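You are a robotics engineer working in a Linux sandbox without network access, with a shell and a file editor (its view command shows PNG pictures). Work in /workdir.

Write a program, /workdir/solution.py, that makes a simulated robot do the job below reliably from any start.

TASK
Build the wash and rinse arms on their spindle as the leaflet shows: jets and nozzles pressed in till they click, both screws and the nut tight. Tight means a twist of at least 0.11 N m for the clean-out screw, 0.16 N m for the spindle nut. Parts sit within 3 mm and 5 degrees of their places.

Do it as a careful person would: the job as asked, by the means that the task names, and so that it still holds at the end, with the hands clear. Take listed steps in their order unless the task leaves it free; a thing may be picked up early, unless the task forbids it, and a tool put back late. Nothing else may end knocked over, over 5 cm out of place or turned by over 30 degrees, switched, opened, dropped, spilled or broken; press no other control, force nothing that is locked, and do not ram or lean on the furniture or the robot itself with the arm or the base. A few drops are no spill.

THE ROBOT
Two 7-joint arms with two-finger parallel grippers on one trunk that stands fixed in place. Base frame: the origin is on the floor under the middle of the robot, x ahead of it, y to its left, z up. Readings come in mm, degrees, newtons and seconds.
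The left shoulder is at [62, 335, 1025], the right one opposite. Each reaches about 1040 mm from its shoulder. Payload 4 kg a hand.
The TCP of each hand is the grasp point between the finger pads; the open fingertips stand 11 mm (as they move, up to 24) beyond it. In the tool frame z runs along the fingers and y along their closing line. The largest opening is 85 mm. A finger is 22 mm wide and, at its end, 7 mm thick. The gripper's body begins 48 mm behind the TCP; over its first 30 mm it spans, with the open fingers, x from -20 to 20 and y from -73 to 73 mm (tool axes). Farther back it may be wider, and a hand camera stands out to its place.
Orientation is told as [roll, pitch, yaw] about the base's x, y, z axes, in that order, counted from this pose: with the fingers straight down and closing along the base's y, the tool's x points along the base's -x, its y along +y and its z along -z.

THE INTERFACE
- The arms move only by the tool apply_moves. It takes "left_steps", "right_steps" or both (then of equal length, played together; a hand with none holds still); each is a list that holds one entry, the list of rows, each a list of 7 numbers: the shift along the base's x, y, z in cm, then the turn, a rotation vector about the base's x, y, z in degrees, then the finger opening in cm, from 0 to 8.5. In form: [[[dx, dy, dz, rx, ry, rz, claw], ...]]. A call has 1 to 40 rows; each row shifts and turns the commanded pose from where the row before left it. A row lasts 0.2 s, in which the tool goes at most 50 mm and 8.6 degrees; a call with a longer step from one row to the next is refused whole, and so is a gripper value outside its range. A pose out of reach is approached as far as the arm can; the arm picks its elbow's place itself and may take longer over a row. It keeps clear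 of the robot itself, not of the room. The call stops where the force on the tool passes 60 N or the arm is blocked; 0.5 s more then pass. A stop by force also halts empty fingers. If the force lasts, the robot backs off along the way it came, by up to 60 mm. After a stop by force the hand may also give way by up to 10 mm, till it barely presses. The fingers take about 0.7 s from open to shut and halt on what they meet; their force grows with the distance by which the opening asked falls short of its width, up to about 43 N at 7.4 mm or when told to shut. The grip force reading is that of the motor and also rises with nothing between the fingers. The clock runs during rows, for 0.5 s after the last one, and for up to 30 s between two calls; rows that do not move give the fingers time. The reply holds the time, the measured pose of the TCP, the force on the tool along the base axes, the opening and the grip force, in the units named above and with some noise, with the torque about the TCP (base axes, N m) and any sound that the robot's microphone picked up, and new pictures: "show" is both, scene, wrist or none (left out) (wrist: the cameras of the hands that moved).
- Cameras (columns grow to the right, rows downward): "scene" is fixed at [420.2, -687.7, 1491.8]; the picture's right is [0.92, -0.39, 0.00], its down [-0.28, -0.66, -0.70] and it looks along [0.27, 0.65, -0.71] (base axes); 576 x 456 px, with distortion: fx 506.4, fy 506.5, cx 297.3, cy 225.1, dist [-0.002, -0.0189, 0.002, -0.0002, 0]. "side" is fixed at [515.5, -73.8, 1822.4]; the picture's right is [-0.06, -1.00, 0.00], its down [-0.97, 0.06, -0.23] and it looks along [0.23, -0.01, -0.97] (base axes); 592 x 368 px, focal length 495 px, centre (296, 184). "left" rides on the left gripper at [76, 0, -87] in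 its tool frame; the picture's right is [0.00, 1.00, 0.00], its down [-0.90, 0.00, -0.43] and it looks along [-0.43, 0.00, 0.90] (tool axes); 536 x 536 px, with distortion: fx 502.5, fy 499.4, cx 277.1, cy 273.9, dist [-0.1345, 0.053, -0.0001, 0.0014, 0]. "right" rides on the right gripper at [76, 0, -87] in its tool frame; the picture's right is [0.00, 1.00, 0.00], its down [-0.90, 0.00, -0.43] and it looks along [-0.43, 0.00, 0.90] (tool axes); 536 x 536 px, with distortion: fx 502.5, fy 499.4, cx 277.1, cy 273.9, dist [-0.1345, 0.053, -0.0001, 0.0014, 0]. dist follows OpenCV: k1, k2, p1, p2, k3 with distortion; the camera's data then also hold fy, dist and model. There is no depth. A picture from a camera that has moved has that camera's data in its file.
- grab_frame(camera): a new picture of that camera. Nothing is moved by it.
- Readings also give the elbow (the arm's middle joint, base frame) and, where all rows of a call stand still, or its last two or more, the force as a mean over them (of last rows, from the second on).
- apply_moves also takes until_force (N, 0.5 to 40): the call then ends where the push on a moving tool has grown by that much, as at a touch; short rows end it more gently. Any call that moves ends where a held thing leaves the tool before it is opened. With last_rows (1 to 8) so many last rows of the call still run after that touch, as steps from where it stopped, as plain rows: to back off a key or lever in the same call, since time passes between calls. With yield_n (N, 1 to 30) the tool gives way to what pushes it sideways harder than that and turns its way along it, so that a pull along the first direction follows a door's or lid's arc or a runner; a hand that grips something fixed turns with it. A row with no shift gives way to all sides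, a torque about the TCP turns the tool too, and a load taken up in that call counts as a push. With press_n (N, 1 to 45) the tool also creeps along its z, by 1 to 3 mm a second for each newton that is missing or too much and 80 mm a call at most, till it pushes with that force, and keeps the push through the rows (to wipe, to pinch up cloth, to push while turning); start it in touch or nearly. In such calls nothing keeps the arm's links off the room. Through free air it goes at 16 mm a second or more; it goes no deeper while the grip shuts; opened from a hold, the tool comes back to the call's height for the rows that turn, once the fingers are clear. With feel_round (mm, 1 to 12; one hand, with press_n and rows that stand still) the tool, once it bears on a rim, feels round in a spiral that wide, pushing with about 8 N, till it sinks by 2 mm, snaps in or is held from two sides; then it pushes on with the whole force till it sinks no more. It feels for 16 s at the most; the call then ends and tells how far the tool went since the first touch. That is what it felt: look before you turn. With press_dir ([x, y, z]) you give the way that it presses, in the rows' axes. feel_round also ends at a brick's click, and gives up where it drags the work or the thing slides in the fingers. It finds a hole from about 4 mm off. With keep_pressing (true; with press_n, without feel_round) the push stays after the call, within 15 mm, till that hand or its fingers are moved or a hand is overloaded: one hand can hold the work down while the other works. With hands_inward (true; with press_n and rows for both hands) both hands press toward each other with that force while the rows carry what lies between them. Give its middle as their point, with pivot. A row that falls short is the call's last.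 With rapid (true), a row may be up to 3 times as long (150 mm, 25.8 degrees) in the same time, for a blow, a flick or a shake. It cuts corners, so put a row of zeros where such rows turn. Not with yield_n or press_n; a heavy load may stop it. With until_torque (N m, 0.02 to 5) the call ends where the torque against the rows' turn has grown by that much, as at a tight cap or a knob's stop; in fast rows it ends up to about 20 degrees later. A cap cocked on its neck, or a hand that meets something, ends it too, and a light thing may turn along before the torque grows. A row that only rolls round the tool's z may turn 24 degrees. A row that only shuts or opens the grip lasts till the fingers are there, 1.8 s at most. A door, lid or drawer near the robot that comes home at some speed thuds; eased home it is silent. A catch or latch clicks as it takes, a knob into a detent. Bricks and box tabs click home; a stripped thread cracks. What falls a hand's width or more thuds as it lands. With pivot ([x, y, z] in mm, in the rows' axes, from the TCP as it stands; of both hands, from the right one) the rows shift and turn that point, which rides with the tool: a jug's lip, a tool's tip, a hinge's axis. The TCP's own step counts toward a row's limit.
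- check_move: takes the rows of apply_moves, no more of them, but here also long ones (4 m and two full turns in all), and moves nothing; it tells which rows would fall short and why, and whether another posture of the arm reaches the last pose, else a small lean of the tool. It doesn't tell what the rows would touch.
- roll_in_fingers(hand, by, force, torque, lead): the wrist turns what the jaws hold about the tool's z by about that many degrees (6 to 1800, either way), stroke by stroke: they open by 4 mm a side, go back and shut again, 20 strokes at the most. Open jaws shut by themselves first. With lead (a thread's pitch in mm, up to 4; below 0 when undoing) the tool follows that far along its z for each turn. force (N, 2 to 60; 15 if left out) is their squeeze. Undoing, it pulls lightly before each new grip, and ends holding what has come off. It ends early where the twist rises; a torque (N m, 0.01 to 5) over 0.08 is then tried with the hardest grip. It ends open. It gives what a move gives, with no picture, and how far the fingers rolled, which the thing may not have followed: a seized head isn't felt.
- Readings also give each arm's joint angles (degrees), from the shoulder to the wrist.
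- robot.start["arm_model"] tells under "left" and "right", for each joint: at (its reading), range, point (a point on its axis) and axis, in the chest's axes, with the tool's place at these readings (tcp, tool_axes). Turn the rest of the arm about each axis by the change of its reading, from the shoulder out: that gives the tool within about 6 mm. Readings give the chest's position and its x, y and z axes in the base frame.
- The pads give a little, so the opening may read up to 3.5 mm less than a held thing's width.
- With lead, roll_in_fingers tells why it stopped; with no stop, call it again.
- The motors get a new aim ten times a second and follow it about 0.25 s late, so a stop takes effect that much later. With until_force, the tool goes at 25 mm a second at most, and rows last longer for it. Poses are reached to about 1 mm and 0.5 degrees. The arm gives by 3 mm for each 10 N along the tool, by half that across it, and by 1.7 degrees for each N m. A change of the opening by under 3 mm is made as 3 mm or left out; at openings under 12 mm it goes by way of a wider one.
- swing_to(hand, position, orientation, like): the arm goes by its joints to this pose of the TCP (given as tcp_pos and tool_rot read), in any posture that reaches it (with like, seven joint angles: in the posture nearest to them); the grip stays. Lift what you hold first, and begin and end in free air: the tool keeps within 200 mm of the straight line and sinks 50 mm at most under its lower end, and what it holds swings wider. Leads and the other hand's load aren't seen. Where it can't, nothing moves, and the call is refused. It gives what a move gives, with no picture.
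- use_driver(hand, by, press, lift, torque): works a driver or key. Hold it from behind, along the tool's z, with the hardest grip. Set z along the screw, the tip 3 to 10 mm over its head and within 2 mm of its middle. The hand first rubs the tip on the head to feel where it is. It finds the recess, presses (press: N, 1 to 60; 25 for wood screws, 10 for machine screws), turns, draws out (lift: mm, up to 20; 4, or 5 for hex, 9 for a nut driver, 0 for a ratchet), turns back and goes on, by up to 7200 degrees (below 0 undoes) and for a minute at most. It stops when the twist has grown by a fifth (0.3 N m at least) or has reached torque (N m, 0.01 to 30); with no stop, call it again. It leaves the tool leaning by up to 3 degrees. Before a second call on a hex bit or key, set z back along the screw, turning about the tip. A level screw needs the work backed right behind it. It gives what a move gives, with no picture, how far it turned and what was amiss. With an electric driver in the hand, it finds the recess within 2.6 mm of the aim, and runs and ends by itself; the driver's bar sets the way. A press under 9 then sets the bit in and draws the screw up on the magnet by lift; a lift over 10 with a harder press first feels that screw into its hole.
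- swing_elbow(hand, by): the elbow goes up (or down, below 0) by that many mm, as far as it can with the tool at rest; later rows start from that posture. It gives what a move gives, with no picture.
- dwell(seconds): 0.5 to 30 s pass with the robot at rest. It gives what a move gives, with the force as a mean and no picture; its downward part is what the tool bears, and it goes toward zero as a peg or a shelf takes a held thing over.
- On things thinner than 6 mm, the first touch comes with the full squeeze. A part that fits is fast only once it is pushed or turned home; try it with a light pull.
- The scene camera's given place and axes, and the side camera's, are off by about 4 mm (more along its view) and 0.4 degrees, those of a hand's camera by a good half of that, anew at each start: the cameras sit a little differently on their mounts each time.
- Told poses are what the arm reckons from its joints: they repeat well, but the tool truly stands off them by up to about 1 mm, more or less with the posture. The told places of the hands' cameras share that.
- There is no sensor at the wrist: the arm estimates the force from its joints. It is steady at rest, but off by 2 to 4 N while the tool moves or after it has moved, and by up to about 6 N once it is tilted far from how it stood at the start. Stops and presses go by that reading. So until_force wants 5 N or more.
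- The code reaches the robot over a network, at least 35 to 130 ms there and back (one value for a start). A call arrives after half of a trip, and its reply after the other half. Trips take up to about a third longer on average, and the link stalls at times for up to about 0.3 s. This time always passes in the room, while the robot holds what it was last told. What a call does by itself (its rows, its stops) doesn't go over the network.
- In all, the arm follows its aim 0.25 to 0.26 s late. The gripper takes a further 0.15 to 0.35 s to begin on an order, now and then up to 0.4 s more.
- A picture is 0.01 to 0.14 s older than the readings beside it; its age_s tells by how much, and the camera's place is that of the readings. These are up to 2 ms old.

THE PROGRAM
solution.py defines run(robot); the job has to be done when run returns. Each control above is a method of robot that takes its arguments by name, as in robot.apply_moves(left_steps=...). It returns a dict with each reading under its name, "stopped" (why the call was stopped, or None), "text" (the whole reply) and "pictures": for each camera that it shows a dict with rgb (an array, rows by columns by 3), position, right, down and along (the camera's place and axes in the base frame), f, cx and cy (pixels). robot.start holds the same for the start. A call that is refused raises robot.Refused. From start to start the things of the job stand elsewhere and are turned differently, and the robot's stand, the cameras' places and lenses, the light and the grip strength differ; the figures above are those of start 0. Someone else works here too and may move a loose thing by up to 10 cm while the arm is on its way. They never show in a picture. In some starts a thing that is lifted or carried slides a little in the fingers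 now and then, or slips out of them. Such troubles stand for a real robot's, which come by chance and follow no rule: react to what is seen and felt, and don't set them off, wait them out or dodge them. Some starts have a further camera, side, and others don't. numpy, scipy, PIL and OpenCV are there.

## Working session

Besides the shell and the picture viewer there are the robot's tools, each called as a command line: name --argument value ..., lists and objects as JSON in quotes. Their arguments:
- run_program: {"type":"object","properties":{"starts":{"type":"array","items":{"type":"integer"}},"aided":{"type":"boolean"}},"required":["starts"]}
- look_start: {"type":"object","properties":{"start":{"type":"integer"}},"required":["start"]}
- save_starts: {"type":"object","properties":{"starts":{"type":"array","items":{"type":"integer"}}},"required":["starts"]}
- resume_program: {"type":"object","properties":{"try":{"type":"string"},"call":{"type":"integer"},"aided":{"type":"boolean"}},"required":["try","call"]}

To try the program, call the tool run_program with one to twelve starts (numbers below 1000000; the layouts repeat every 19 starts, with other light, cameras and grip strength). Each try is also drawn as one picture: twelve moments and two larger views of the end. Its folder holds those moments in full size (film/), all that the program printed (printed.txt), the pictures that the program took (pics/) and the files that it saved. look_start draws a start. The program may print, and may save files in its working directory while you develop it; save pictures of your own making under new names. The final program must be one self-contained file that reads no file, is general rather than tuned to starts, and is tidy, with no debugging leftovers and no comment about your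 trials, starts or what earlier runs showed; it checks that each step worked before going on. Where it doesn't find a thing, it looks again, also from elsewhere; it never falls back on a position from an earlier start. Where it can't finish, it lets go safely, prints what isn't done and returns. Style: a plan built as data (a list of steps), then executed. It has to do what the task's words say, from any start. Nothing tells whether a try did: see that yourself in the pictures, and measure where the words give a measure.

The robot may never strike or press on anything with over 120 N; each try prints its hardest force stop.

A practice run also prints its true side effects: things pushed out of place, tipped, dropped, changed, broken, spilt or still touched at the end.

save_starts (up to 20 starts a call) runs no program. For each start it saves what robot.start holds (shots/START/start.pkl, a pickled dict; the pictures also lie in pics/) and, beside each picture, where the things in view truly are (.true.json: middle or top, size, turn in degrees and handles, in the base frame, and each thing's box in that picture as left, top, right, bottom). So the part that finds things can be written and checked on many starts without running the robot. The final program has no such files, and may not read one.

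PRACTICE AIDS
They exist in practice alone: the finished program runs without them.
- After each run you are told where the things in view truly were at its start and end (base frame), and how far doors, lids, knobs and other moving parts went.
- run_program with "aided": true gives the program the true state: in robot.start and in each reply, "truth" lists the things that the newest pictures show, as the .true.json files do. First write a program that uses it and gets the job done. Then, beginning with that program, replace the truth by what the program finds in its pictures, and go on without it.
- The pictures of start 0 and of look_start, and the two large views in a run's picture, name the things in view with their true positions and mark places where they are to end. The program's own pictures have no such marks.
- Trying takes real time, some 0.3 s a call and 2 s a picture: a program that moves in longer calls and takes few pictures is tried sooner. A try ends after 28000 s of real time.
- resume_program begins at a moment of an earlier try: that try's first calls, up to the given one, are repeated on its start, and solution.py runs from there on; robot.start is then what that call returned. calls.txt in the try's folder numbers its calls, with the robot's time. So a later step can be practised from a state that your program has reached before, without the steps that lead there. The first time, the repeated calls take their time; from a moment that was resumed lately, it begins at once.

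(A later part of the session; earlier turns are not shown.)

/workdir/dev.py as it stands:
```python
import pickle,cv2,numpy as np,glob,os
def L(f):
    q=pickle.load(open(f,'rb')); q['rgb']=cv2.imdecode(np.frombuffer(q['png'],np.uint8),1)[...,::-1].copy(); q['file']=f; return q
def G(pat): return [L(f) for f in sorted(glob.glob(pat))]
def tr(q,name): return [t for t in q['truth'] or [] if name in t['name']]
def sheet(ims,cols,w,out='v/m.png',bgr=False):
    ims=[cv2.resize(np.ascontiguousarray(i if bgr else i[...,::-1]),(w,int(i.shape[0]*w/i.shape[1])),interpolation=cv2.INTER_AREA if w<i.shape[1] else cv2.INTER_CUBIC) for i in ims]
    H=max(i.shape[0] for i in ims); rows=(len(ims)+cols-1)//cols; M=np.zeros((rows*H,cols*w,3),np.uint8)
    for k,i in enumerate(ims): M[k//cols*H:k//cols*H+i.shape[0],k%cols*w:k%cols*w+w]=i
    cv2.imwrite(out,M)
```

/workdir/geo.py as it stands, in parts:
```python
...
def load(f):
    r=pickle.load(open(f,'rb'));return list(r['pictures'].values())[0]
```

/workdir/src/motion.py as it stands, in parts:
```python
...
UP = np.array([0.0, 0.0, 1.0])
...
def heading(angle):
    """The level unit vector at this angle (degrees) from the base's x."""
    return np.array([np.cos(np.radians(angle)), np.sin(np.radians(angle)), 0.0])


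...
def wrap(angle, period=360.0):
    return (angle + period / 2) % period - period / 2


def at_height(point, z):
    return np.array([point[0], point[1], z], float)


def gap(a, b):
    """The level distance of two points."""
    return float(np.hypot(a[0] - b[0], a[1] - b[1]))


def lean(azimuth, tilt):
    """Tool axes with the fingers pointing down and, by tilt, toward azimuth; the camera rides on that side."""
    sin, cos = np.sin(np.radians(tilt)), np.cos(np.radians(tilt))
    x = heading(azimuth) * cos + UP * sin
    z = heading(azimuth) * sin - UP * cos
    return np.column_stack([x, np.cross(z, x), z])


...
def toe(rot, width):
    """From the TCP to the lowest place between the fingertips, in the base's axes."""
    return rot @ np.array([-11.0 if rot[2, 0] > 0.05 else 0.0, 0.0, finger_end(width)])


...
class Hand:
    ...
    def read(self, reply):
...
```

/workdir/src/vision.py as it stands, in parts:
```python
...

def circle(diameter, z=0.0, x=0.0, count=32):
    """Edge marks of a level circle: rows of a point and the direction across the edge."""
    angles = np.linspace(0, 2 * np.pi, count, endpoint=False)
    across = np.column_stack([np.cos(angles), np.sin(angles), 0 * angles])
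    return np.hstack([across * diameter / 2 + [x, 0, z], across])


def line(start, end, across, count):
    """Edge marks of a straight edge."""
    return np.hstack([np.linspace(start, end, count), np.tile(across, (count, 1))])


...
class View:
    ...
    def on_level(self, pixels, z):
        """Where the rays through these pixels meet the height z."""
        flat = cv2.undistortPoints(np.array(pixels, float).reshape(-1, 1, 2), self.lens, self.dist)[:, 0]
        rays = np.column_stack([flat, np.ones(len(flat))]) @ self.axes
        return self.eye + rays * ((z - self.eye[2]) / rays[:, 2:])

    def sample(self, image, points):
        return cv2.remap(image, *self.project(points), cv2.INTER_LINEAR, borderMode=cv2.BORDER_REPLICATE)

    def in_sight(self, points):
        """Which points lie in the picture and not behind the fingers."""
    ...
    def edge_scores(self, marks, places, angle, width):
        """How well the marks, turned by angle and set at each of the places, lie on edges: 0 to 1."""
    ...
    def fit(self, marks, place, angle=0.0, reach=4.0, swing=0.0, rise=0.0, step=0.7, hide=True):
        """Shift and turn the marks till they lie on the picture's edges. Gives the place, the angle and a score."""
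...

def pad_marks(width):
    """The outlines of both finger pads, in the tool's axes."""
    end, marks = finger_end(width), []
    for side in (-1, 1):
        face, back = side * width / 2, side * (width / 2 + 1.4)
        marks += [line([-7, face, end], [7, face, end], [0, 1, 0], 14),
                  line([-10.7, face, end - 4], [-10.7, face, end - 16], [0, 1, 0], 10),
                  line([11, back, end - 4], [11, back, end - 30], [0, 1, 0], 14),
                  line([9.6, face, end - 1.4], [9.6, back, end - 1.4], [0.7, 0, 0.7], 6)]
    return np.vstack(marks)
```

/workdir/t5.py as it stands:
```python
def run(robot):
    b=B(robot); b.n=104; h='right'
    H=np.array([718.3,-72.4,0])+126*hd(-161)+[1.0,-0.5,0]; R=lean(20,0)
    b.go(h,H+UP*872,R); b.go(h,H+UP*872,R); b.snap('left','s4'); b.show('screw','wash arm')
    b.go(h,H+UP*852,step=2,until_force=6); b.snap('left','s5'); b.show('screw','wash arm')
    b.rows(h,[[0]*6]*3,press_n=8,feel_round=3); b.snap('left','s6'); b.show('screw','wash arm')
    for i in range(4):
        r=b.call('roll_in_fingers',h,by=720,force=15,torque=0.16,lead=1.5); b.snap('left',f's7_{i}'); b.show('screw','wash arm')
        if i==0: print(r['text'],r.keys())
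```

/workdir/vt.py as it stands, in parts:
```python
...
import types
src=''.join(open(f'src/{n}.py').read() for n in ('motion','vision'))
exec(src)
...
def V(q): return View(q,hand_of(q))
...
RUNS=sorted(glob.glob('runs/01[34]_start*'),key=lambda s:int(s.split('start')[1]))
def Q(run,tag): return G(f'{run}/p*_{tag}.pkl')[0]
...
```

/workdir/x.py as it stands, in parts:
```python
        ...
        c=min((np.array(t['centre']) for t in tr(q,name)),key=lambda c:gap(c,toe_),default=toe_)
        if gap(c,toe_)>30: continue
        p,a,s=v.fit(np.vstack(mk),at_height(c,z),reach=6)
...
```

```bash
cd /workdir; cat > y.py <<'E'
from vt import *
for run in RUNS:
    q=Q(run,'r_survey'); print(run[9:],len(q['truth']),[(t['name'][-6:],*t['centre'][:2]) for t in q['truth'] if 'nozzle' in t['name'] or 'screw' in t['name']][::3], [(t['centre'][:2],t['yaw']) for t in tr(Q(run,'r_stand'),'stand')],[(t['centre'][:2],t['yaw']) for t in tr(Q(run,'l_tip'),'stand')],[t['centre'][:2] for t in tr(Q(run,'l_survey'),'nut')])
E
python y.py
sed -i "s/^        if gap(c,toe_)>30: continue/        if tag=='r_nozzle': c=np.array([660,-315,0.])\n        if tag=='l_nut':\n            a,b=[np.array(tr(Q(run,'l_survey'),n)[0]['centre']) for n in ('top washer','arm spacer')]; c=a+(a-b)*60\/54\n        if gap(c,toe_)>30: continue/" x.py; python x.py
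```

```text
start1 16 [(' screw', 790.0, -420.0)] [([752.0, -86.0], -55.0)] [([752.0, -86.0], -55.0)] []
start2 16 [(' screw', 790.0, -420.0)] [([712.0, -83.0], -56.0)] [([712.0, -83.0], -56.0)] []
start3 16 [(' screw', 790.0, -420.0)] [([729.0, -85.0], -83.0)] [([777.0, -48.0], -82.0)] []
start4 16 [(' screw', 790.0, -420.0)] [([709.0, -49.0], -106.0)] [([709.0, -49.0], -106.0)] []
start5 16 [(' screw', 790.0, -420.0)] [([727.0, -63.0], -77.0)] [([727.0, -63.0], -77.0)] []
start6 16 [(' screw', 790.0, -420.0)] [([707.0, -62.0], -64.0)] [([620.0, -44.0], -65.0)] []
start7 16 [(' screw', 790.0, -420.0)] [([724.0, -69.0], -81.0)] [([724.0, -69.0], -81.0)] []
start8 16 [(' screw', 790.0, -420.0)] [([735.0, -54.0], -77.0)] [([735.0, -54.0], -77.0)] []
start9 16 [(' screw', 790.0, -420.0)] [([769.0, -76.0], -104.0)] [([769.0, -76.0], -104.0)] []
start10 16 [(' screw', 790.0, -420.0)] [([717.0, -100.0], -79.0)] [([717.0, -100.0], -79.0)] []
start11 16 [(' screw', 790.0, -420.0)] [([742.0, -119.0], -85.0)] [([742.0, -119.0], -85.0)] []
start12 16 [(' screw', 790.0, -420.0)] [([715.0, -54.0], -117.0)] [([715.0, -54.0], -117.0)] []
start13 16 [(' screw', 790.0, -420.0)] [([748.0, -90.0], -81.0)] [([748.0, -90.0], -81.0)] []
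start14 16 [(' screw', 786.0, -427.0)] [([734.0, -98.0], -74.0)] [([734.0, -98.0], -74.0)] []
start15 16 [(' screw', 790.0, -420.0)] [([765.0, -54.0], -99.0)] [([765.0, -54.0], -99.0)] []
start16 16 [(' screw', 790.0, -420.0)] [([733.0, -50.0], -109.0)] [([733.0, -50.0], -109.0)] []
start17 16 [(' screw', 790.0, -420.0)] [([749.0, -112.0], -81.0)] [([749.0, -112.0], -81.0)] []
start18 16 [(' screw', 790.0, -420.0)] [([714.0, -90.0], -82.0)] [([714.0, -90.0], -82.0)] []
r_nozzle 18 mean [-0.33  0.    0.48] sd [0.6  0.46 0.06] max 1.8 min s 0.39 [(3.2, 0.62), (5.2, 0.44), (10.0, 0.39), (13.6, 0.42)]
r_jet 18 mean [-0.34 -0.02  0.42] sd [0.42 0.55 0.04] max 1.4 min s 0.34 [(3.2, 0.62), (12.0, 0.33), (16.0, 0.32)]
r_screw 18 mean [ 0.12 -0.13  0.29] sd [0.6  0.71 0.01] max 2.2 min s 0.27 [(24.0, 0.31)]
l_thrustwasher 18 mean [ 0.22 -0.14  0.45] sd [0.57 0.6  0.02] max 1.1 min s 0.41 [(12.4, 0.54), (14.6, 0.61), (16.4, 0.59), (19.0, 0.58), (41.6, 0.48)]
l_bearingbush 18 mean [0.32 0.37 0.58] sd [0.52 0.56 0.01] max 1.1 min s 0.55 [(10.8, 0.35), (17.6, 0.63), (23.4, 0.59)]
l_armspacer 18 mean [ 0.38 -0.03  0.36] sd [0.36 0.63 0.02] max 1.3 min s 0.34 [(12.0, 0.55), (16.6, 0.37), (18.8, 0.52), (27.8, 0.41)]
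l_topwasher 18 mean [0.33 0.09 0.43] sd [0.54 0.55 0.02] max 1.4 min s 0.39 [(12.4, 0.55), (14.6, 0.55), (16.4, 0.56), (19.0, 0.58), (29.4, 0.46)]
l_nut 18 mean [0.52 3.04 0.34] sd [1.1  1.14 0.02] max 2.9 min s 0.3 [(33.6, 0.35)]
l_rinsearm 18 mean [ 0.03 -0.17  0.49] sd [0.48 0.52 0.03] max 1.0 min s 0.43 [(12.2, 0.45), (16.2, 0.73), (19.6, 0.34), (31.6, 0.55)]
l_washarm 18 mean [0.15 0.02 0.5 ] sd [0.47 0.51 0.04] max 1.0 min s 0.42 [(17.0, 0.26), (19.4, 0.26), (24.2, 0.54), (27.4, 0.65), (43.8, 0.48)]
l_tip 16 mean [ 0.04 -0.25  0.54] sd [0.5  0.6  0.05] max 1.1 min s 0.45 [(8.0, 0.61), (9.6, 0.54), (13.0, 0.51), (27.2, 0.23), (35.8, 0.25)]
```

```bash
cd /workdir; cat > x.py <<'E'
from vt import *
print([(t['name'][-6:],t['centre'],t['yaw']) for t in Q(RUNS[13],'r_survey')['truth'] if t['centre'][1]<-200])
M={'nozzle':('r',768,11.5,-1.5),'jet':('r',769,10,0),'screw':('r',781,16,0),'thrust':('l',757,30,0),'bush':('l',782,21,0),'spacer':('l',770,24,0),'top washer':('l',756,24,0),'nut':('l',772,20,0),'rinse arm':('l',772,26,0),'wash arm':('l',781,36,0),'mat':('l',748,40,0),'table':('r',740,40,0)}
for name,(h,z,d,dz) in M.items():
    A=[]
    for run in RUNS:
      for tag in ('_survey','_survey2'):
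        q=Q(run,h+tag); v=V(q); hsv=cv2.cvtColor(v.rgb/255,cv2.COLOR_RGB2HSV)
        cs=[t['centre'] for t in tr(q,name)]
        if name=='nozzle': cs=[[660,y,0] for y in (-265,-315,-365,-415)] if '14' not in run[9:] else []
        if name=='nut':
            a,b=[np.array(tr(Q(run,'l_survey'),n)[0]['centre']) for n in ('top washer','arm spacer')]; cs=[a+(a-b)*57/54]
        if name=='mat': cs=[np.array(tr(Q(run,'l_survey'),'spacer')[0]['centre'])+[0,0,0]]
        if name=='table': cs=[[720,-180,0],[870,-340,0]]
        for c in cs:
            P=at_height(c,z)+circle(d,dz)[:,:3]; P=P[v.in_sight(P)]
            if len(P)<10: continue
            s=cv2.cvtColor(v.sample(v.rgb,P[None])/255,cv2.COLOR_RGB2HSV)[0]
            if name=='thrust': s[:,0]=wrap(s[:,0])
            A.append(np.median(s,0))
    A=np.array(A); print(name,len(A),*[np.percentile(A[:,k],[0,5,50,95,100]).round(2 if k else 0) for k in range(3)])
sheet([Q(r,'l_survey')['rgb'][20:420] for r in RUNS[::2]]+[Q(RUNS[13],'r_survey')['rgb'][20:420]],5,380)
E
python x.py
```

```text
[(' screw', [786.0, -427.0, 765.0], -93.0), (' screw', [722.0, -424.0, 765.0], -93.0), ('sh jet', [795.0, -273.0, 759.0], -93.0), ('sh jet', [792.0, -323.0, 759.0], -93.0), ('sh jet', [789.0, -372.0, 759.0], -93.0), ('sh jet', [730.0, -269.0, 759.0], -93.0), ('sh jet', [727.0, -319.0, 759.0], -93.0), ('sh jet', [725.0, -369.0, 759.0], -93.0), ('nozzle', [665.0, -266.0, 758.0], -93.0)]
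nozzle 136 [ 21.  28.  40.  60. 147.] [0.14 0.2  0.36 0.72 0.83] [0.31 0.37 0.48 0.66 0.73]
jet 216 [192. 210. 218. 220. 221.] [0.17 0.29 0.46 0.6  0.69] [0.69 0.78 0.93 1.   1.  ]
screw 72 [ 14.  20.  38. 208. 299.] [0.   0.01 0.04 0.17 0.18] [0.26 0.31 0.4  0.5  0.53]
thrust 34 [1. 2. 3. 4. 5.] [0.68 0.69 0.74 0.8  0.82] [0.42 0.53 0.75 0.92 0.95]
bush 36 [34. 36. 40. 43. 44.] [0.36 0.41 0.63 0.7  0.71] [0.35 0.38 0.58 0.86 0.94]
spacer 36 [ 23.  24.  67. 278. 290.] [0.02 0.02 0.07 0.12 0.13] [0.24 0.26 0.38 0.52 0.54]
top washer 36 [107. 113. 126. 137. 143.] [0.21 0.23 0.31 0.46 0.5 ] [0.55 0.61 0.76 0.9  1.  ]
nut 35 [  0.  24. 131. 232. 319.] [0.   0.   0.02 0.08 0.14] [0.61 0.76 1.   1.   1.  ]
rinse arm 36 [ 20.  30.  60. 163. 218.] [0.   0.   0.03 0.11 0.13] [0.81 0.83 0.98 1.   1.  ]
wash arm 36 [ 24.  28.  58. 263. 322.] [0.   0.   0.03 0.1  0.12] [0.59 0.65 0.93 1.   1.  ]
mat 36 [256. 258. 269. 278. 281.] [0.28 0.32 0.38 0.43 0.44] [0.42 0.45 0.56 0.66 0.76]
table 72 [ 39.  42.  70. 197. 204.] [0.01 0.02 0.05 0.15 0.16] [0.59 0.62 0.74 0.9  1.  ]
```

View /workdir/v/m.png

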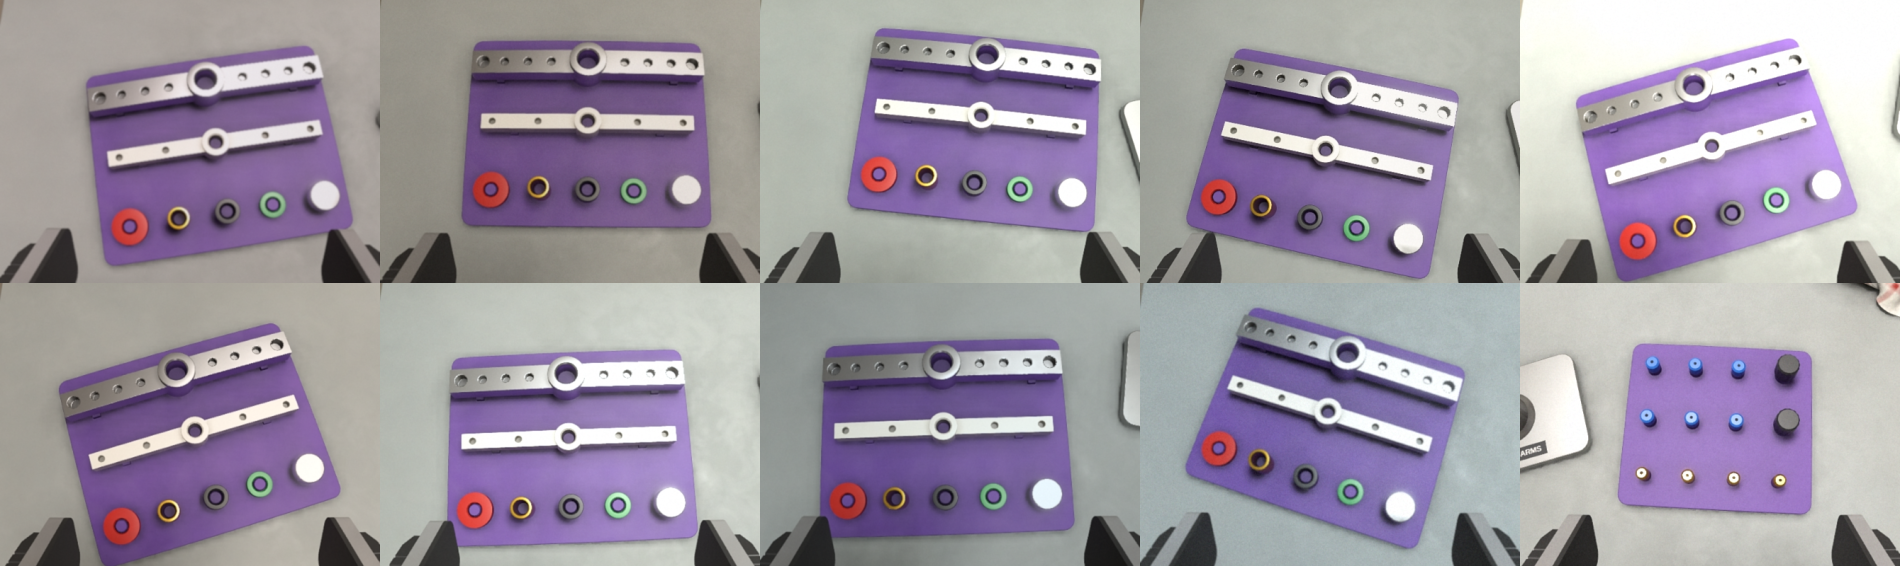

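```bash
cd /workdir; python - <<'E'
s=open('src/vision.py').read()
a=s.index('def pad_marks')
s=s[:a].rstrip()+'''

    def tinted(self, tint, points):
        """Which of these points show the named colour."""
        hsv = cv2.cvtColor(self.rgb / 255, cv2.COLOR_RGB2HSV)
        greys = self.rgb[(hsv[..., 1] < 0.2) & (hsv[..., 2] > np.median(hsv[..., 2]) * 0.8)]
        white = np.median(greys, axis=0) if len(greys) > 500 else np.full(3, 190, np.float32)
        hue, saturation, value = cv2.split(cv2.cvtColor(self.rgb / white, cv2.COLOR_RGB2HSV))
        middle, spread, least, most, darkest, lightest = TINTS[tint]
        match = (np.abs(wrap(hue - middle)) <= spread) & (saturation >= least) & (saturation <= most)
        match = (match & (value >= darkest) & (value <= lightest)).astype(np.float32)
        flat = points.reshape(-1, points.shape[-2], 3)
        samples = [self.sample(match, batch) for batch in np.array_split(flat, len(flat) // 20000 + 1)]
        return np.concatenate(samples).reshape(points.shape[:-1]) > 0.5

    def search(self, part, z, reach=220.0, around=None):
        """All the upright parts of this kind whose tops are at height z, as (place, angle, score), best first."""
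        around = self.on_level([self.lens[:2, 2]], z)[0] if around is None else at_height(around, z)
        offsets = np.arange(-reach, reach + 1, 1.5)
        places = around + np.stack(np.meshgrid(offsets, offsets, [0.0]), axis=-1).reshape(-1, 3)
        places = places[self.in_sight(places)]
        if len(places):
            places = places[self.tinted(part.tint, places[:, None] + part.face).mean(axis=1) >= part.share]
        if not len(places):
            return []
        scores, found = self.edge_scores(part.rims, places, 0, 1.2), []
        for _ in range(12):
            place = places[scores.argmax()]
            if scores.max() < 0.15:
                break
            scores[np.linalg.norm(places - place, axis=1) < part.diameter * 0.7] = 0
            if part.outline is None:
                found.append(self.fit(part.rims, place, reach=1.5))
            elif len(found) < 4:
                place, angle, _ = self.fit(part.marks, place, reach=1.5, swing=90, step=1.5)
                found.append(self.fit(part.marks, place, angle, reach=1.5, swing=1))
        return sorted((item for item in found if item[2] >= part.clear), key=lambda item: -item[2])


'''+s[a:]
s=s.replace('''def circle(''','''# Hue and its spread, least and most saturation, darkest and lightest value (the table's is 1).
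TINTS = {'red': (0, 22, 0.4, 1, 0.1, 9), 'brass': (38, 25, 0.22, 1, 0.1, 9), 'green': (135, 40, 0.15, 1, 0.1, 9),
         'blue': (214, 20, 0.18, 1, 0.1, 9), 'black': (0, 180, 0, 0.24, 0, 0.75), 'pale': (0, 180, 0, 0.2, 0.55, 9)}


def circle(''',1)
open('src/vision.py','w').write(s)
E
cat > src/parts.py <<'E'

# ---------------------------------------------------------------- the kit

def bar_marks(length, width, z, hub, holes):
    """Edge marks of an arm's bar along x, with its holes given as (radius, diameter)."""
    marks = []
    for end in (-1, 1):
        marks += [line([end * (hub / 2 + 6), side * width / 2, z], [end * (length / 2 - 3), side * width / 2, z], [0, 1, 0], 16)
                  for side in (-1, 1)]
        marks += [line([end * length / 2, -width / 3, z], [end * length / 2, width / 3, z], [1, 0, 0], 4)]
        marks += [circle(diameter, z, end * radius, 8) for radius, diameter in holes]
    return np.vstack(marks)


def plate_marks(length, width, z):
    marks = []
    for side in (-1, 1):
        marks += [line([16 - length / 2, side * width / 2, z], [length / 2 - 16, side * width / 2, z], [0, 1, 0], 30),
                  line([side * length / 2, 16 - width / 2, z], [side * length / 2, width / 2 - 16, z], [1, 0, 0], 22)]
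    return np.vstack(marks)


class Part:
    """The looks and measures of one kind of part. Heights count from the middle of its top."""

    def __init__(self, name, tint, diameter, height, top, rims, face, share=0.6, clear=0.25, outline=None):
        self.name, self.tint, self.diameter, self.height, self.top = name, tint, diameter, height, top
        self.rims = np.vstack([circle(size, -depth) for size, depth in rims])
        self.face = np.vstack([circle(size, count=10)[:, :3] for size in face])
        self.share, self.clear, self.outline = share, clear, outline
        self.marks = self.rims if outline is None else np.vstack([self.rims, outline])


THRUST_WASHER = Part('thrust washer', 'red', 42, 9, 757, [(41.8, 0), (19, 0)], [30])
BUSH = Part('bearing bush', 'brass', 24, 34, 782, [(23.6, 0.5), (17.6, 1)], [21], share=0.3)
SPACER = Part('arm spacer', 'black', 28, 22, 770, [(27.8, 0), (18.8, 0)], [23.5])
TOP_WASHER = Part('top washer', 'green', 30, 8, 756, [(29.6, 0), (19, 0)], [24.5])
NUT = Part('spindle nut', 'pale', 34, 24, 772, [(33.6, 0)], [8, 18, 28], share=0.9)
WASH_ARM = Part('wash arm', 'pale', 44, 33, 781, [(43.8, 0), (27.4, 0)], [36],
                outline=bar_marks(280, 30, -5, 44, [(44, 11), (72, 11), (100, 11), (126, 16)]))
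RINSE_ARM = Part('rinse arm', 'pale', 32, 24, 772, [(31.6, 0), (16.6, 1.5)], [26],
                 outline=bar_marks(250, 18, -3, 32, [(58, 8), (112, 8)]))
SCREW = Part('clean-out screw', 'black', 26, 33, 781, [(24, 0), (26, 1.5)], [8, 18], share=0.9, clear=0.18)
JET = Part('wash jet', 'blue', 16, 21, 769, [(3.2, 0), (12, 0), (16, 2)], [8, 13])
NOZZLE = Part('rinse nozzle', 'brass', 14, 20, 768, [(3.2, 0), (10, 0), (13.8, 3)], [7, 12], share=0.15)
STAND = Part('spindle stand', 'pale', 52, 46, 786, [(52, 0), (64, 30)], [100], outline=plate_marks(180, 130, -36))
E
sed -i "s/('motion','vision')/('motion','vision','parts')/" vt.py
cat > x.py <<'E'
from vt import *
import time
for part,h,n in [(THRUST_WASHER,'l',1),(BUSH,'l',1),(SPACER,'l',1),(TOP_WASHER,'l',1),(NUT,'l',1),(WASH_ARM,'l',1),(RINSE_ARM,'l',1),(SCREW,'r',2),(JET,'r',6),(NOZZLE,'r',4),(STAND,'s',1)]:
    good=[];bad=[];err=[];miss=0;t=time.time();k=0
    for run in RUNS:
      for tag in (('r_stand','l_stand') if h=='s' else (h+'_survey',h+'_survey2')):
        q=Q(run,tag); v=V(q); k+=1
        ts=[(np.array(t['centre']),t['yaw']) for t in tr(Q(run,h+'_survey') if h!='s' else q,part.name)]
        if part is NOZZLE: ts=[(ts[0][0]+heading(ts[0][1])*50*i,0) for i in range(4)]
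        if part is NUT:
            a,b=[np.array(tr(Q(run,'l_survey'),n)[0]['centre']) for n in ('top washer','arm spacer')]; ts=[(a+(a-b)*57/54,0)]
        f=v.search(part,part.top)
        for i,(p,a,s) in enumerate(f):
            c,y=min(ts,key=lambda c:gap(c[0],p))
            if gap(c,p)<6 and i<n: good.append(s); err.append([*(p-c)[:2],wrap(a-y,180) if part.outline is not None else 0])
            else:
                bad.append(s)
                if i<n: print('   wrong',run,tag,p.round(),round(s,2))
        miss+=max(0,n-len(f))
    err=np.array(err)
    print(part.name,'good',len(good),np.percentile(good,[0,10,50]).round(2),'extra',len(bad),np.round(max(bad,default=0),2),'miss',miss,'err',err.mean(0).round(1),err.std(0).round(1),np.abs(err).max(0).round(1),round((time.time()-t)/k,2),'s')
E
python x.py
```

```text
thrust washer good 33 [0.44 0.49 0.53] extra 0 0 miss 3 err [ 0.5 -0.1  0. ] [1.1 0.9 0. ] [3.2 2.  0. ] 0.07 s
bearing bush good 36 [0.53 0.6  0.63] extra 20 0.33 miss 0 err [ 0.5 -0.1  0. ] [1.  0.7 0. ] [2.6 1.9 0. ] 0.12 s
arm spacer good 36 [0.47 0.49 0.54] extra 102 0.46 miss 0 err [0.4 0.2 0. ] [0.9 0.8 0. ] [2.2 1.9 0. ] 0.12 s
top washer good 36 [0.49 0.54 0.59] extra 0 0 miss 0 err [0.4 0.2 0. ] [0.9 1.  0. ] [2.1 2.1 0. ] 0.07 s
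   wrong runs/013_start1 l_survey2 [982.  30. 772.] 0.33
   wrong runs/013_start5 l_survey2 [988.  32. 772.] 0.31
   wrong runs/014_start9 l_survey2 [771. 301. 772.] 0.29
   wrong runs/014_start11 l_survey2 [977.  91. 772.] 0.32
   wrong runs/014_start12 l_survey2 [817. 269. 772.] 0.29
spindle nut good 31 [0.49 0.52 0.58] extra 264 0.48 miss 0 err [0.5 0.1 0. ] [1.3 1.3 0. ] [3.5 2.7 0. ] 0.28 s
wash arm good 36 [0.4  0.42 0.48] extra 16 0.29 miss 0 err [-0.6  0.3 -0.1] [1.1 1.  0.3] [3.3 2.6 0.7] 2.16 s
rinse arm good 36 [0.49 0.57 0.62] extra 60 0.31 miss 0 err [ 0.1  0.  -0.1] [1.  0.9 0.3] [2.3 1.8 0.6] 2.19 s
   wrong runs/014_start15 r_survey2 [ 909. -521.  781.] 0.48
clean-out screw good 71 [0.4  0.42 0.46] extra 90 0.48 miss 0 err [0.1 0.  0. ] [1.  1.2 0. ] [2.5 3.  0. ] 0.1 s
wash jet good 216 [0.39 0.47 0.53] extra 0 0 miss 0 err [-0.1  0.2  0. ] [1.1 1.2 0. ] [2.5 3.1 0. ] 0.12 s
rinse nozzle good 144 [0.47 0.53 0.63] extra 171 0.43 miss 0 err [-0.2  0.2  0. ] [0.9 1.1 0. ] [2.3 2.8 0. ] 0.17 s
spindle stand good 36 [0.38 0.43 0.46] extra 0 0 miss 0 err [ 0.2  0.2 -0.1] [1.1 1.1 0.5] [3.  2.6 1.6] 1.66 s
```

```bash
cd /workdir; cat > x.py <<'E'
from vt import *
from scipy.signal import find_peaks
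def span(sh,toe_,az,th,w=30):
    r=lean(az,th); return np.linalg.norm(toe_-toe(r,w)-309.5*r[:,2]-sh)
sh=np.array([62,335,1025])
for run in RUNS:
    q=Q(run,'l_survey'); t=tr(q,'wash arm')[0]; c=at_height(t['centre'],768); y=t['yaw']
    a,b=[np.array(tr(q,n)[0]['centre']) for n in ('top washer','arm spacer')]; nut=a+(a-b)*57/54
    S=tr(Q(run,'l_tip'),'stand')[0]['centre']
    print(run[9:],c[:2],y,[round(span(sh,c,az,35,44)) for az in (y+25,y+155)],'nut',nut[:2].round(),round(gap(nut,S)))
for tag,part,holes,dz in (('l_washarm',WASH_ARM,(44,72),-5),('l_rinsearm',RINSE_ARM,(58,),-3),('l_rinsearm',WASH_ARM,(126,100),-5)):
  for rad in holes:
    prof=[];rs=np.arange(1,10,0.1)
    for run in RUNS:
        q=Q(run,tag); v=V(q); t=tr(Q(run,'l_survey'),part.name)[0]
        p,a,s=v.fit(part.marks,at_height(t['centre'],part.top),t['yaw'],reach=3,swing=2)
        for e in (-1,1):
            h=p+heading(a)*rad*e+UP*dz
            if v.in_sight(h+circle(14)[:,:3]).all(): prof.append([v.edge_scores(circle(2*r),h[None],0,0.1)[0] for r in rs])
    if prof:
        pr=np.mean(prof,0); print(part.name,rad,len(prof),[(round(2*rs[i],1).item(),round(pr[i].item(),2)) for i in find_peaks(pr,prominence=0.01)[0]])
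E
python x.py; grep -n "l 1[0-9]* \| l [0-9] " runs/014_start16/log.txt | tail -6 | cut -c1-120; python - <<'E'
import pickle
s=pickle.load(open('/workdir/shots/0/start.pkl','rb')); m=s['arm_model']['left']; print(type(m), m if not isinstance(m,dict) else {k:v for k,v in m.items()})
E
```

```text
start1 [783. 237.] -81.0 [622, 724] nut [647. 104.] 217
start2 [803. 226.] -92.0 [673, 712] nut [645. 121.] 215
start3 [811. 232.] -90.0 [675, 724] nut [657. 122.] 208
start4 [807. 276.] -79.0 [645, 740] nut [677. 138.] 190
start5 [818. 209.] -96.0 [699, 720] nut [653. 114.] 192
start6 [818. 281.] -83.0 [668, 736] nut [677. 151.] 203
start7 [778. 243.] -102.0 [681, 652] nut [602. 167.] 266
start8 [788. 225.] -94.0 [664, 693] nut [627. 127.] 211
start9 [778. 274.] -73.0 [600, 732] nut [663. 122.] 225
start10 [810. 212.] -113.0 [744, 660] nut [624. 170.] 286
start11 [779. 269.] -73.0 [600, 734] nut [664. 118.] 250
start12 [820. 240.] -86.0 [673, 742] nut [676. 117.] 175
start13 [775. 257.] -88.0 [637, 688] nut [625. 140.] 261
start14 [814. 242.] -105.0 [726, 677] nut [635. 174.] 289
start15 [779. 262.] -88.0 [641, 690] nut [629. 146.] 242
start16 [788. 277.] -86.0 [646, 699] nut [642. 156.] 225
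start17 [798. 232.] -108.0 [718, 656] nut [617. 175.] 316
start18 [835. 225.] -117.0 [783, 668] nut [648. 194.] 292
wash arm 72 6 [(8.8, 0.31)]
wash arm 126 2 [(10.4, 0.38), (13.0, 0.36)]
wash arm 100 9 [(7.0, 0.4)]
18: 18 l 3  [785.1, 277.2, 822.5] [0.2, 34.9, 179.9] F[-0.9, 0.4, 1.0] Tz-0.07 w54.3 t40.3/38  
19: 19 l 6  [699.6, 150.5, 1020.1] [-0.1, 35.1, 150.0] F[0.2, 0.4, 0.0] Tz-0.04 w54.3 t42.1/39  
20: 20 l 5  [703.8, -33.7, 1034.9] [-0.2, 34.9, 149.9] F[-0.9, -0.2, 0.1] Tz0.09 w85.2 t43.8/41  
21: 21 l 3  [729.7, -48.1, 949.7] [0.2, 35.0, 150.2] F[-0.7, -0.4, 1.8] Tz0.03 w44.4 t45.5/42  
22: 22 l 3  [703.7, -33.2, 1035.1] [0.0, 34.9, 150.1] F[-0.1, 0.2, 1.2] Tz-0.07 w84.9 t47.2/44  
23: 23 l 3  [708.3, -35.2, 949.7] [0.1, 35.0, 150.2] F[0.4, -0.4, 1.0] Tz-0.06 w30.0 t48.9/46  
<class 'dict'> {'at': [22.27, 26.23, -19.39, 79.33, 9.04, 75.85, 138.29], 'range': [[-175.0, 175.0], [-126.0, 126.0], [-175.0, 175.0], [2.0, 145.0], [-175.0, 175.0], [-117.0, 117.0], [-175.0, 175.0]], 'point': [[60.0, 330.0, -128.4], [62.0, 335.0, 0.0], [150.5, 305.6, 188.7], [232.5, 265.5, 378.4], [378.9, 125.6, 328.5], [455.2, 56.8, 302.7], [455.8, 57.3, 135.3]], 'axis': [[0.0, 0.0, -1.0], [0.379, 0.9254, 0.0], [0.409, -0.1675, 0.897], [0.6332, 0.76, -0.1468], [0.7215, -0.6481, -0.2436], [0.6693, 0.7429, 0.0058], [0.0046, 0.0036, -1.0]], 'slides': [False, False, False, False, False, False, False], 'tcp': [456.5, 57.8, -6.8], 'tool_axes': [[-1.0, 0.0054, -0.0045], [0.0054, 1.0, 0.0037], [0.0046, 0.0036, -1.0]]}
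```

```bash
cd /workdir; grep -h -i "roll" runs/00[4-9]*/printed.txt | cut -c1-520 | head -8; grep -h "press_n\|heard" runs/008*/printed.txt | cut -c1-220 | head -14; grep -n "roll" t5.py t6.py t7.py | cut -c1-220
```

```text
112 r roll_in_fingers{'by': 720, 'force': 15, 'torque': 0.16, 'lead': 1.5} -> [600.3, -116.8, 849.8] [0.2, 0.1, 19.7] F [-0.3, -0.7, 0.4] T [0.07, -0.14, -0.14] w 38.5 0.1 t 212.8 fingers rolled: 720.0|strokes: 5 
fingers rolled: 720.0
strokes: 5 dict_keys(['stopped', 'text', 'clock', 'left_tcp_pos', 'left_tool_rot', 'left_ft_force', 'left_mean force', 'left_torque', 'left_grip_width', 'left_gripper_force', 'left_joint angles', 'left_elbow', 'right_tcp_pos', 'right_tool_rot', 'right_ft_force', 'right_mean force', 'right_torque', 'right_grip_width', 'right_gripper_force', 'right_joint angles', 'right_elbow', 'chest position', 'chest axes', 'fingers rolled', 'strokes', 'truth', 'pictures'])
114 r roll_in_fingers{'by': 720, 'force': 15, 'torque': 0.16, 'lead': 1.5} -> [599.8, -114.6, 848.0] [-0.4, -0.1, 81.7] F [-0.2, -1.3, 0.0] T [0.33, -0.1, 0.01] w 38.5 0.1 t 254.0 fingers rolled: 332.0|strokes: 4|stopped: the twist at the wrist rose to the torque asked for the twist at the wrist rose to the torque asked for
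116 r roll_in_fingers{'by': 720, 'force': 15, 'torque': 0.16, 'lead': 1.5} -> [599.0, -112.9, 848.4] [-0.4, -0.1, 74.4] F [-0.3, 0.1, 0.4] T [-0.03, 0.02, -0.03] w 38.5 0.1 t 266.4 fingers rolled: 2.0|strokes: 2|stopped: the twist at the wrist rose to the torque asked for the twist at the wrist rose to the torque asked for
118 r roll_in_fingers{'by': 720, 'force': 15, 'torque': 0.16, 'lead': 1.5} -> [598.5, -111.5, 848.7] [-0.3, -0.2, 71.8] F [0.5, -1.0, 0.3] T [0.09, 0.08, -0.16] w 38.5 0.1 t 278.5 fingers rolled: 2.0|strokes: 2|stopped: the twist at the wrist rose to the torque asked for the twist at the wrist rose to the torque asked for
121 r unroll -> [599.5, -112.1, 909.4] [0.3, 0.4, -170.8] F [-0.1, -1.1, 0.6] T [0.15, 0.05, -0.06] w 38.5 0.1 t 281.8  
211 r roll_in_fingers{'by': 90, 'force': 15, 'torque': 0.16, 'lead': 2} -> [597.9, -99.3, 857.3] [0.0, 0.0, -165.7] F [0.0, -0.8, -0.4] T [0.09, -0.09, -0.01] w 38.5 0.1 t 394.4 fingers rolled: 2.0|strokes: 2|stopped: the twist at the wrist rose to the torque asked for the twist at the wrist rose to the torque asked for
135 r {'press_n': 8} -> [623.6, -101.2, 842.6] [0.0, -0.1, -162.9] F [-5.1, -1.9, 7.8] T [0.12, -0.11, -0.04] w 16.1 42.9 t 299.1  
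137 r {'press_n': 12} -> [623.3, -100.5, 842.0] [-0.1, 0.0, -162.8] F [-6.3, -2.3, 12.0] T [0.12, -0.07, -0.05] w 16.1 43.0 t 301.0  
139 r {'press_n': 16} -> [623.4, -100.8, 841.5] [-0.1, 0.0, -162.8] F [-7.7, -2.6, 15.6] T [0.15, -0.04, -0.05] w 16.1 42.5 t 302.9  
141 r {'press_n': 22} -> [623.1, -100.0, 840.6] [-0.1, 0.1, -162.8] F [-9.1, -3.3, 21.6] T [0.1, 0.06, -0.03] w 16.1 42.9 t 304.8  
143 r {'press_n': 30} -> [622.8, -99.8, 837.4] [0.0, 0.2, -162.9] F [-11.4, -5.1, 29.1] T [0.05, 0.21, -0.08] w 16.1 42.7 t 306.7 heard: snap 
145 r {'press_n': 40} -> [622.5, -99.5, 836.8] [0.1, 0.4, -163.0] F [-17.7, -7.4, 41.2] T [0.05, 0.17, -0.15] w 15.7 43.0 t 308.6  
164 r {'press_n': 8} -> [650.7, -92.3, 846.4] [0.1, 0.2, -163.3] F [-2.9, -3.0, 7.9] T [0.33, -0.13, 0.06] w 16.1 42.3 t 331.3  
166 r {'press_n': 12} -> [650.7, -92.3, 846.0] [0.1, 0.3, -163.3] F [-4.0, -2.7, 11.7] T [0.29, -0.2, 0.08] w 16.1 42.7 t 333.2  
168 r {'press_n': 16} -> [650.6, -92.5, 845.7] [0.1, 0.3, -163.3] F [-6.1, -2.6, 15.5] T [0.2, -0.03, 0.07] w 16.1 43.0 t 335.1  
170 r {'press_n': 22} -> [649.7, -92.3, 844.6] [0.2, 0.3, -163.3] F [-9.1, -4.0, 20.8] T [0.06, 0.05, 0.03] w 16.1 42.7 t 337.0 heard: snap 
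172 r {'press_n': 30} -> [649.6, -91.8, 844.2] [0.0, 0.4, -163.3] F [-11.9, -4.4, 29.6] T [0.05, 0.18, 0.05] w 16.1 42.8 t 338.9  
174 r {'press_n': 40} -> [650.4, -91.2, 840.8] [0.2, 0.8, -163.4] F [-13.2, -5.5, 38.7] T [0.04, 0.17, -0.1] w 15.7 42.9 t 340.8  
193 r {'press_n': 8} -> [677.1, -84.3, 848.7] [-0.1, -0.3, -163.0] F [-2.9, -1.3, 7.4] T [0.14, 0.06, 0.06] w 16.1 42.6 t 363.9  
195 r {'press_n': 12} -> [676.8, -84.0, 848.2] [-0.1, -0.3, -163.0] F [-4.7, -1.8, 11.6] T [0.14, 0.1, 0.05] w 16.1 42.5 t 365.9  
t5.py:8:        r=b.call('roll_in_fingers',h,by=720,force=15,torque=0.16,lead=1.5); b.snap('left',f's7_{i}'); b.show('screw','wash arm')
t6.py:4:    b.unroll(h)
t6.py:27:        r=b.call('roll_in_fingers',h,by=90,force=15,torque=q,lead=2); b.snap('left',f's8'); b.show('screw','wash arm')
```

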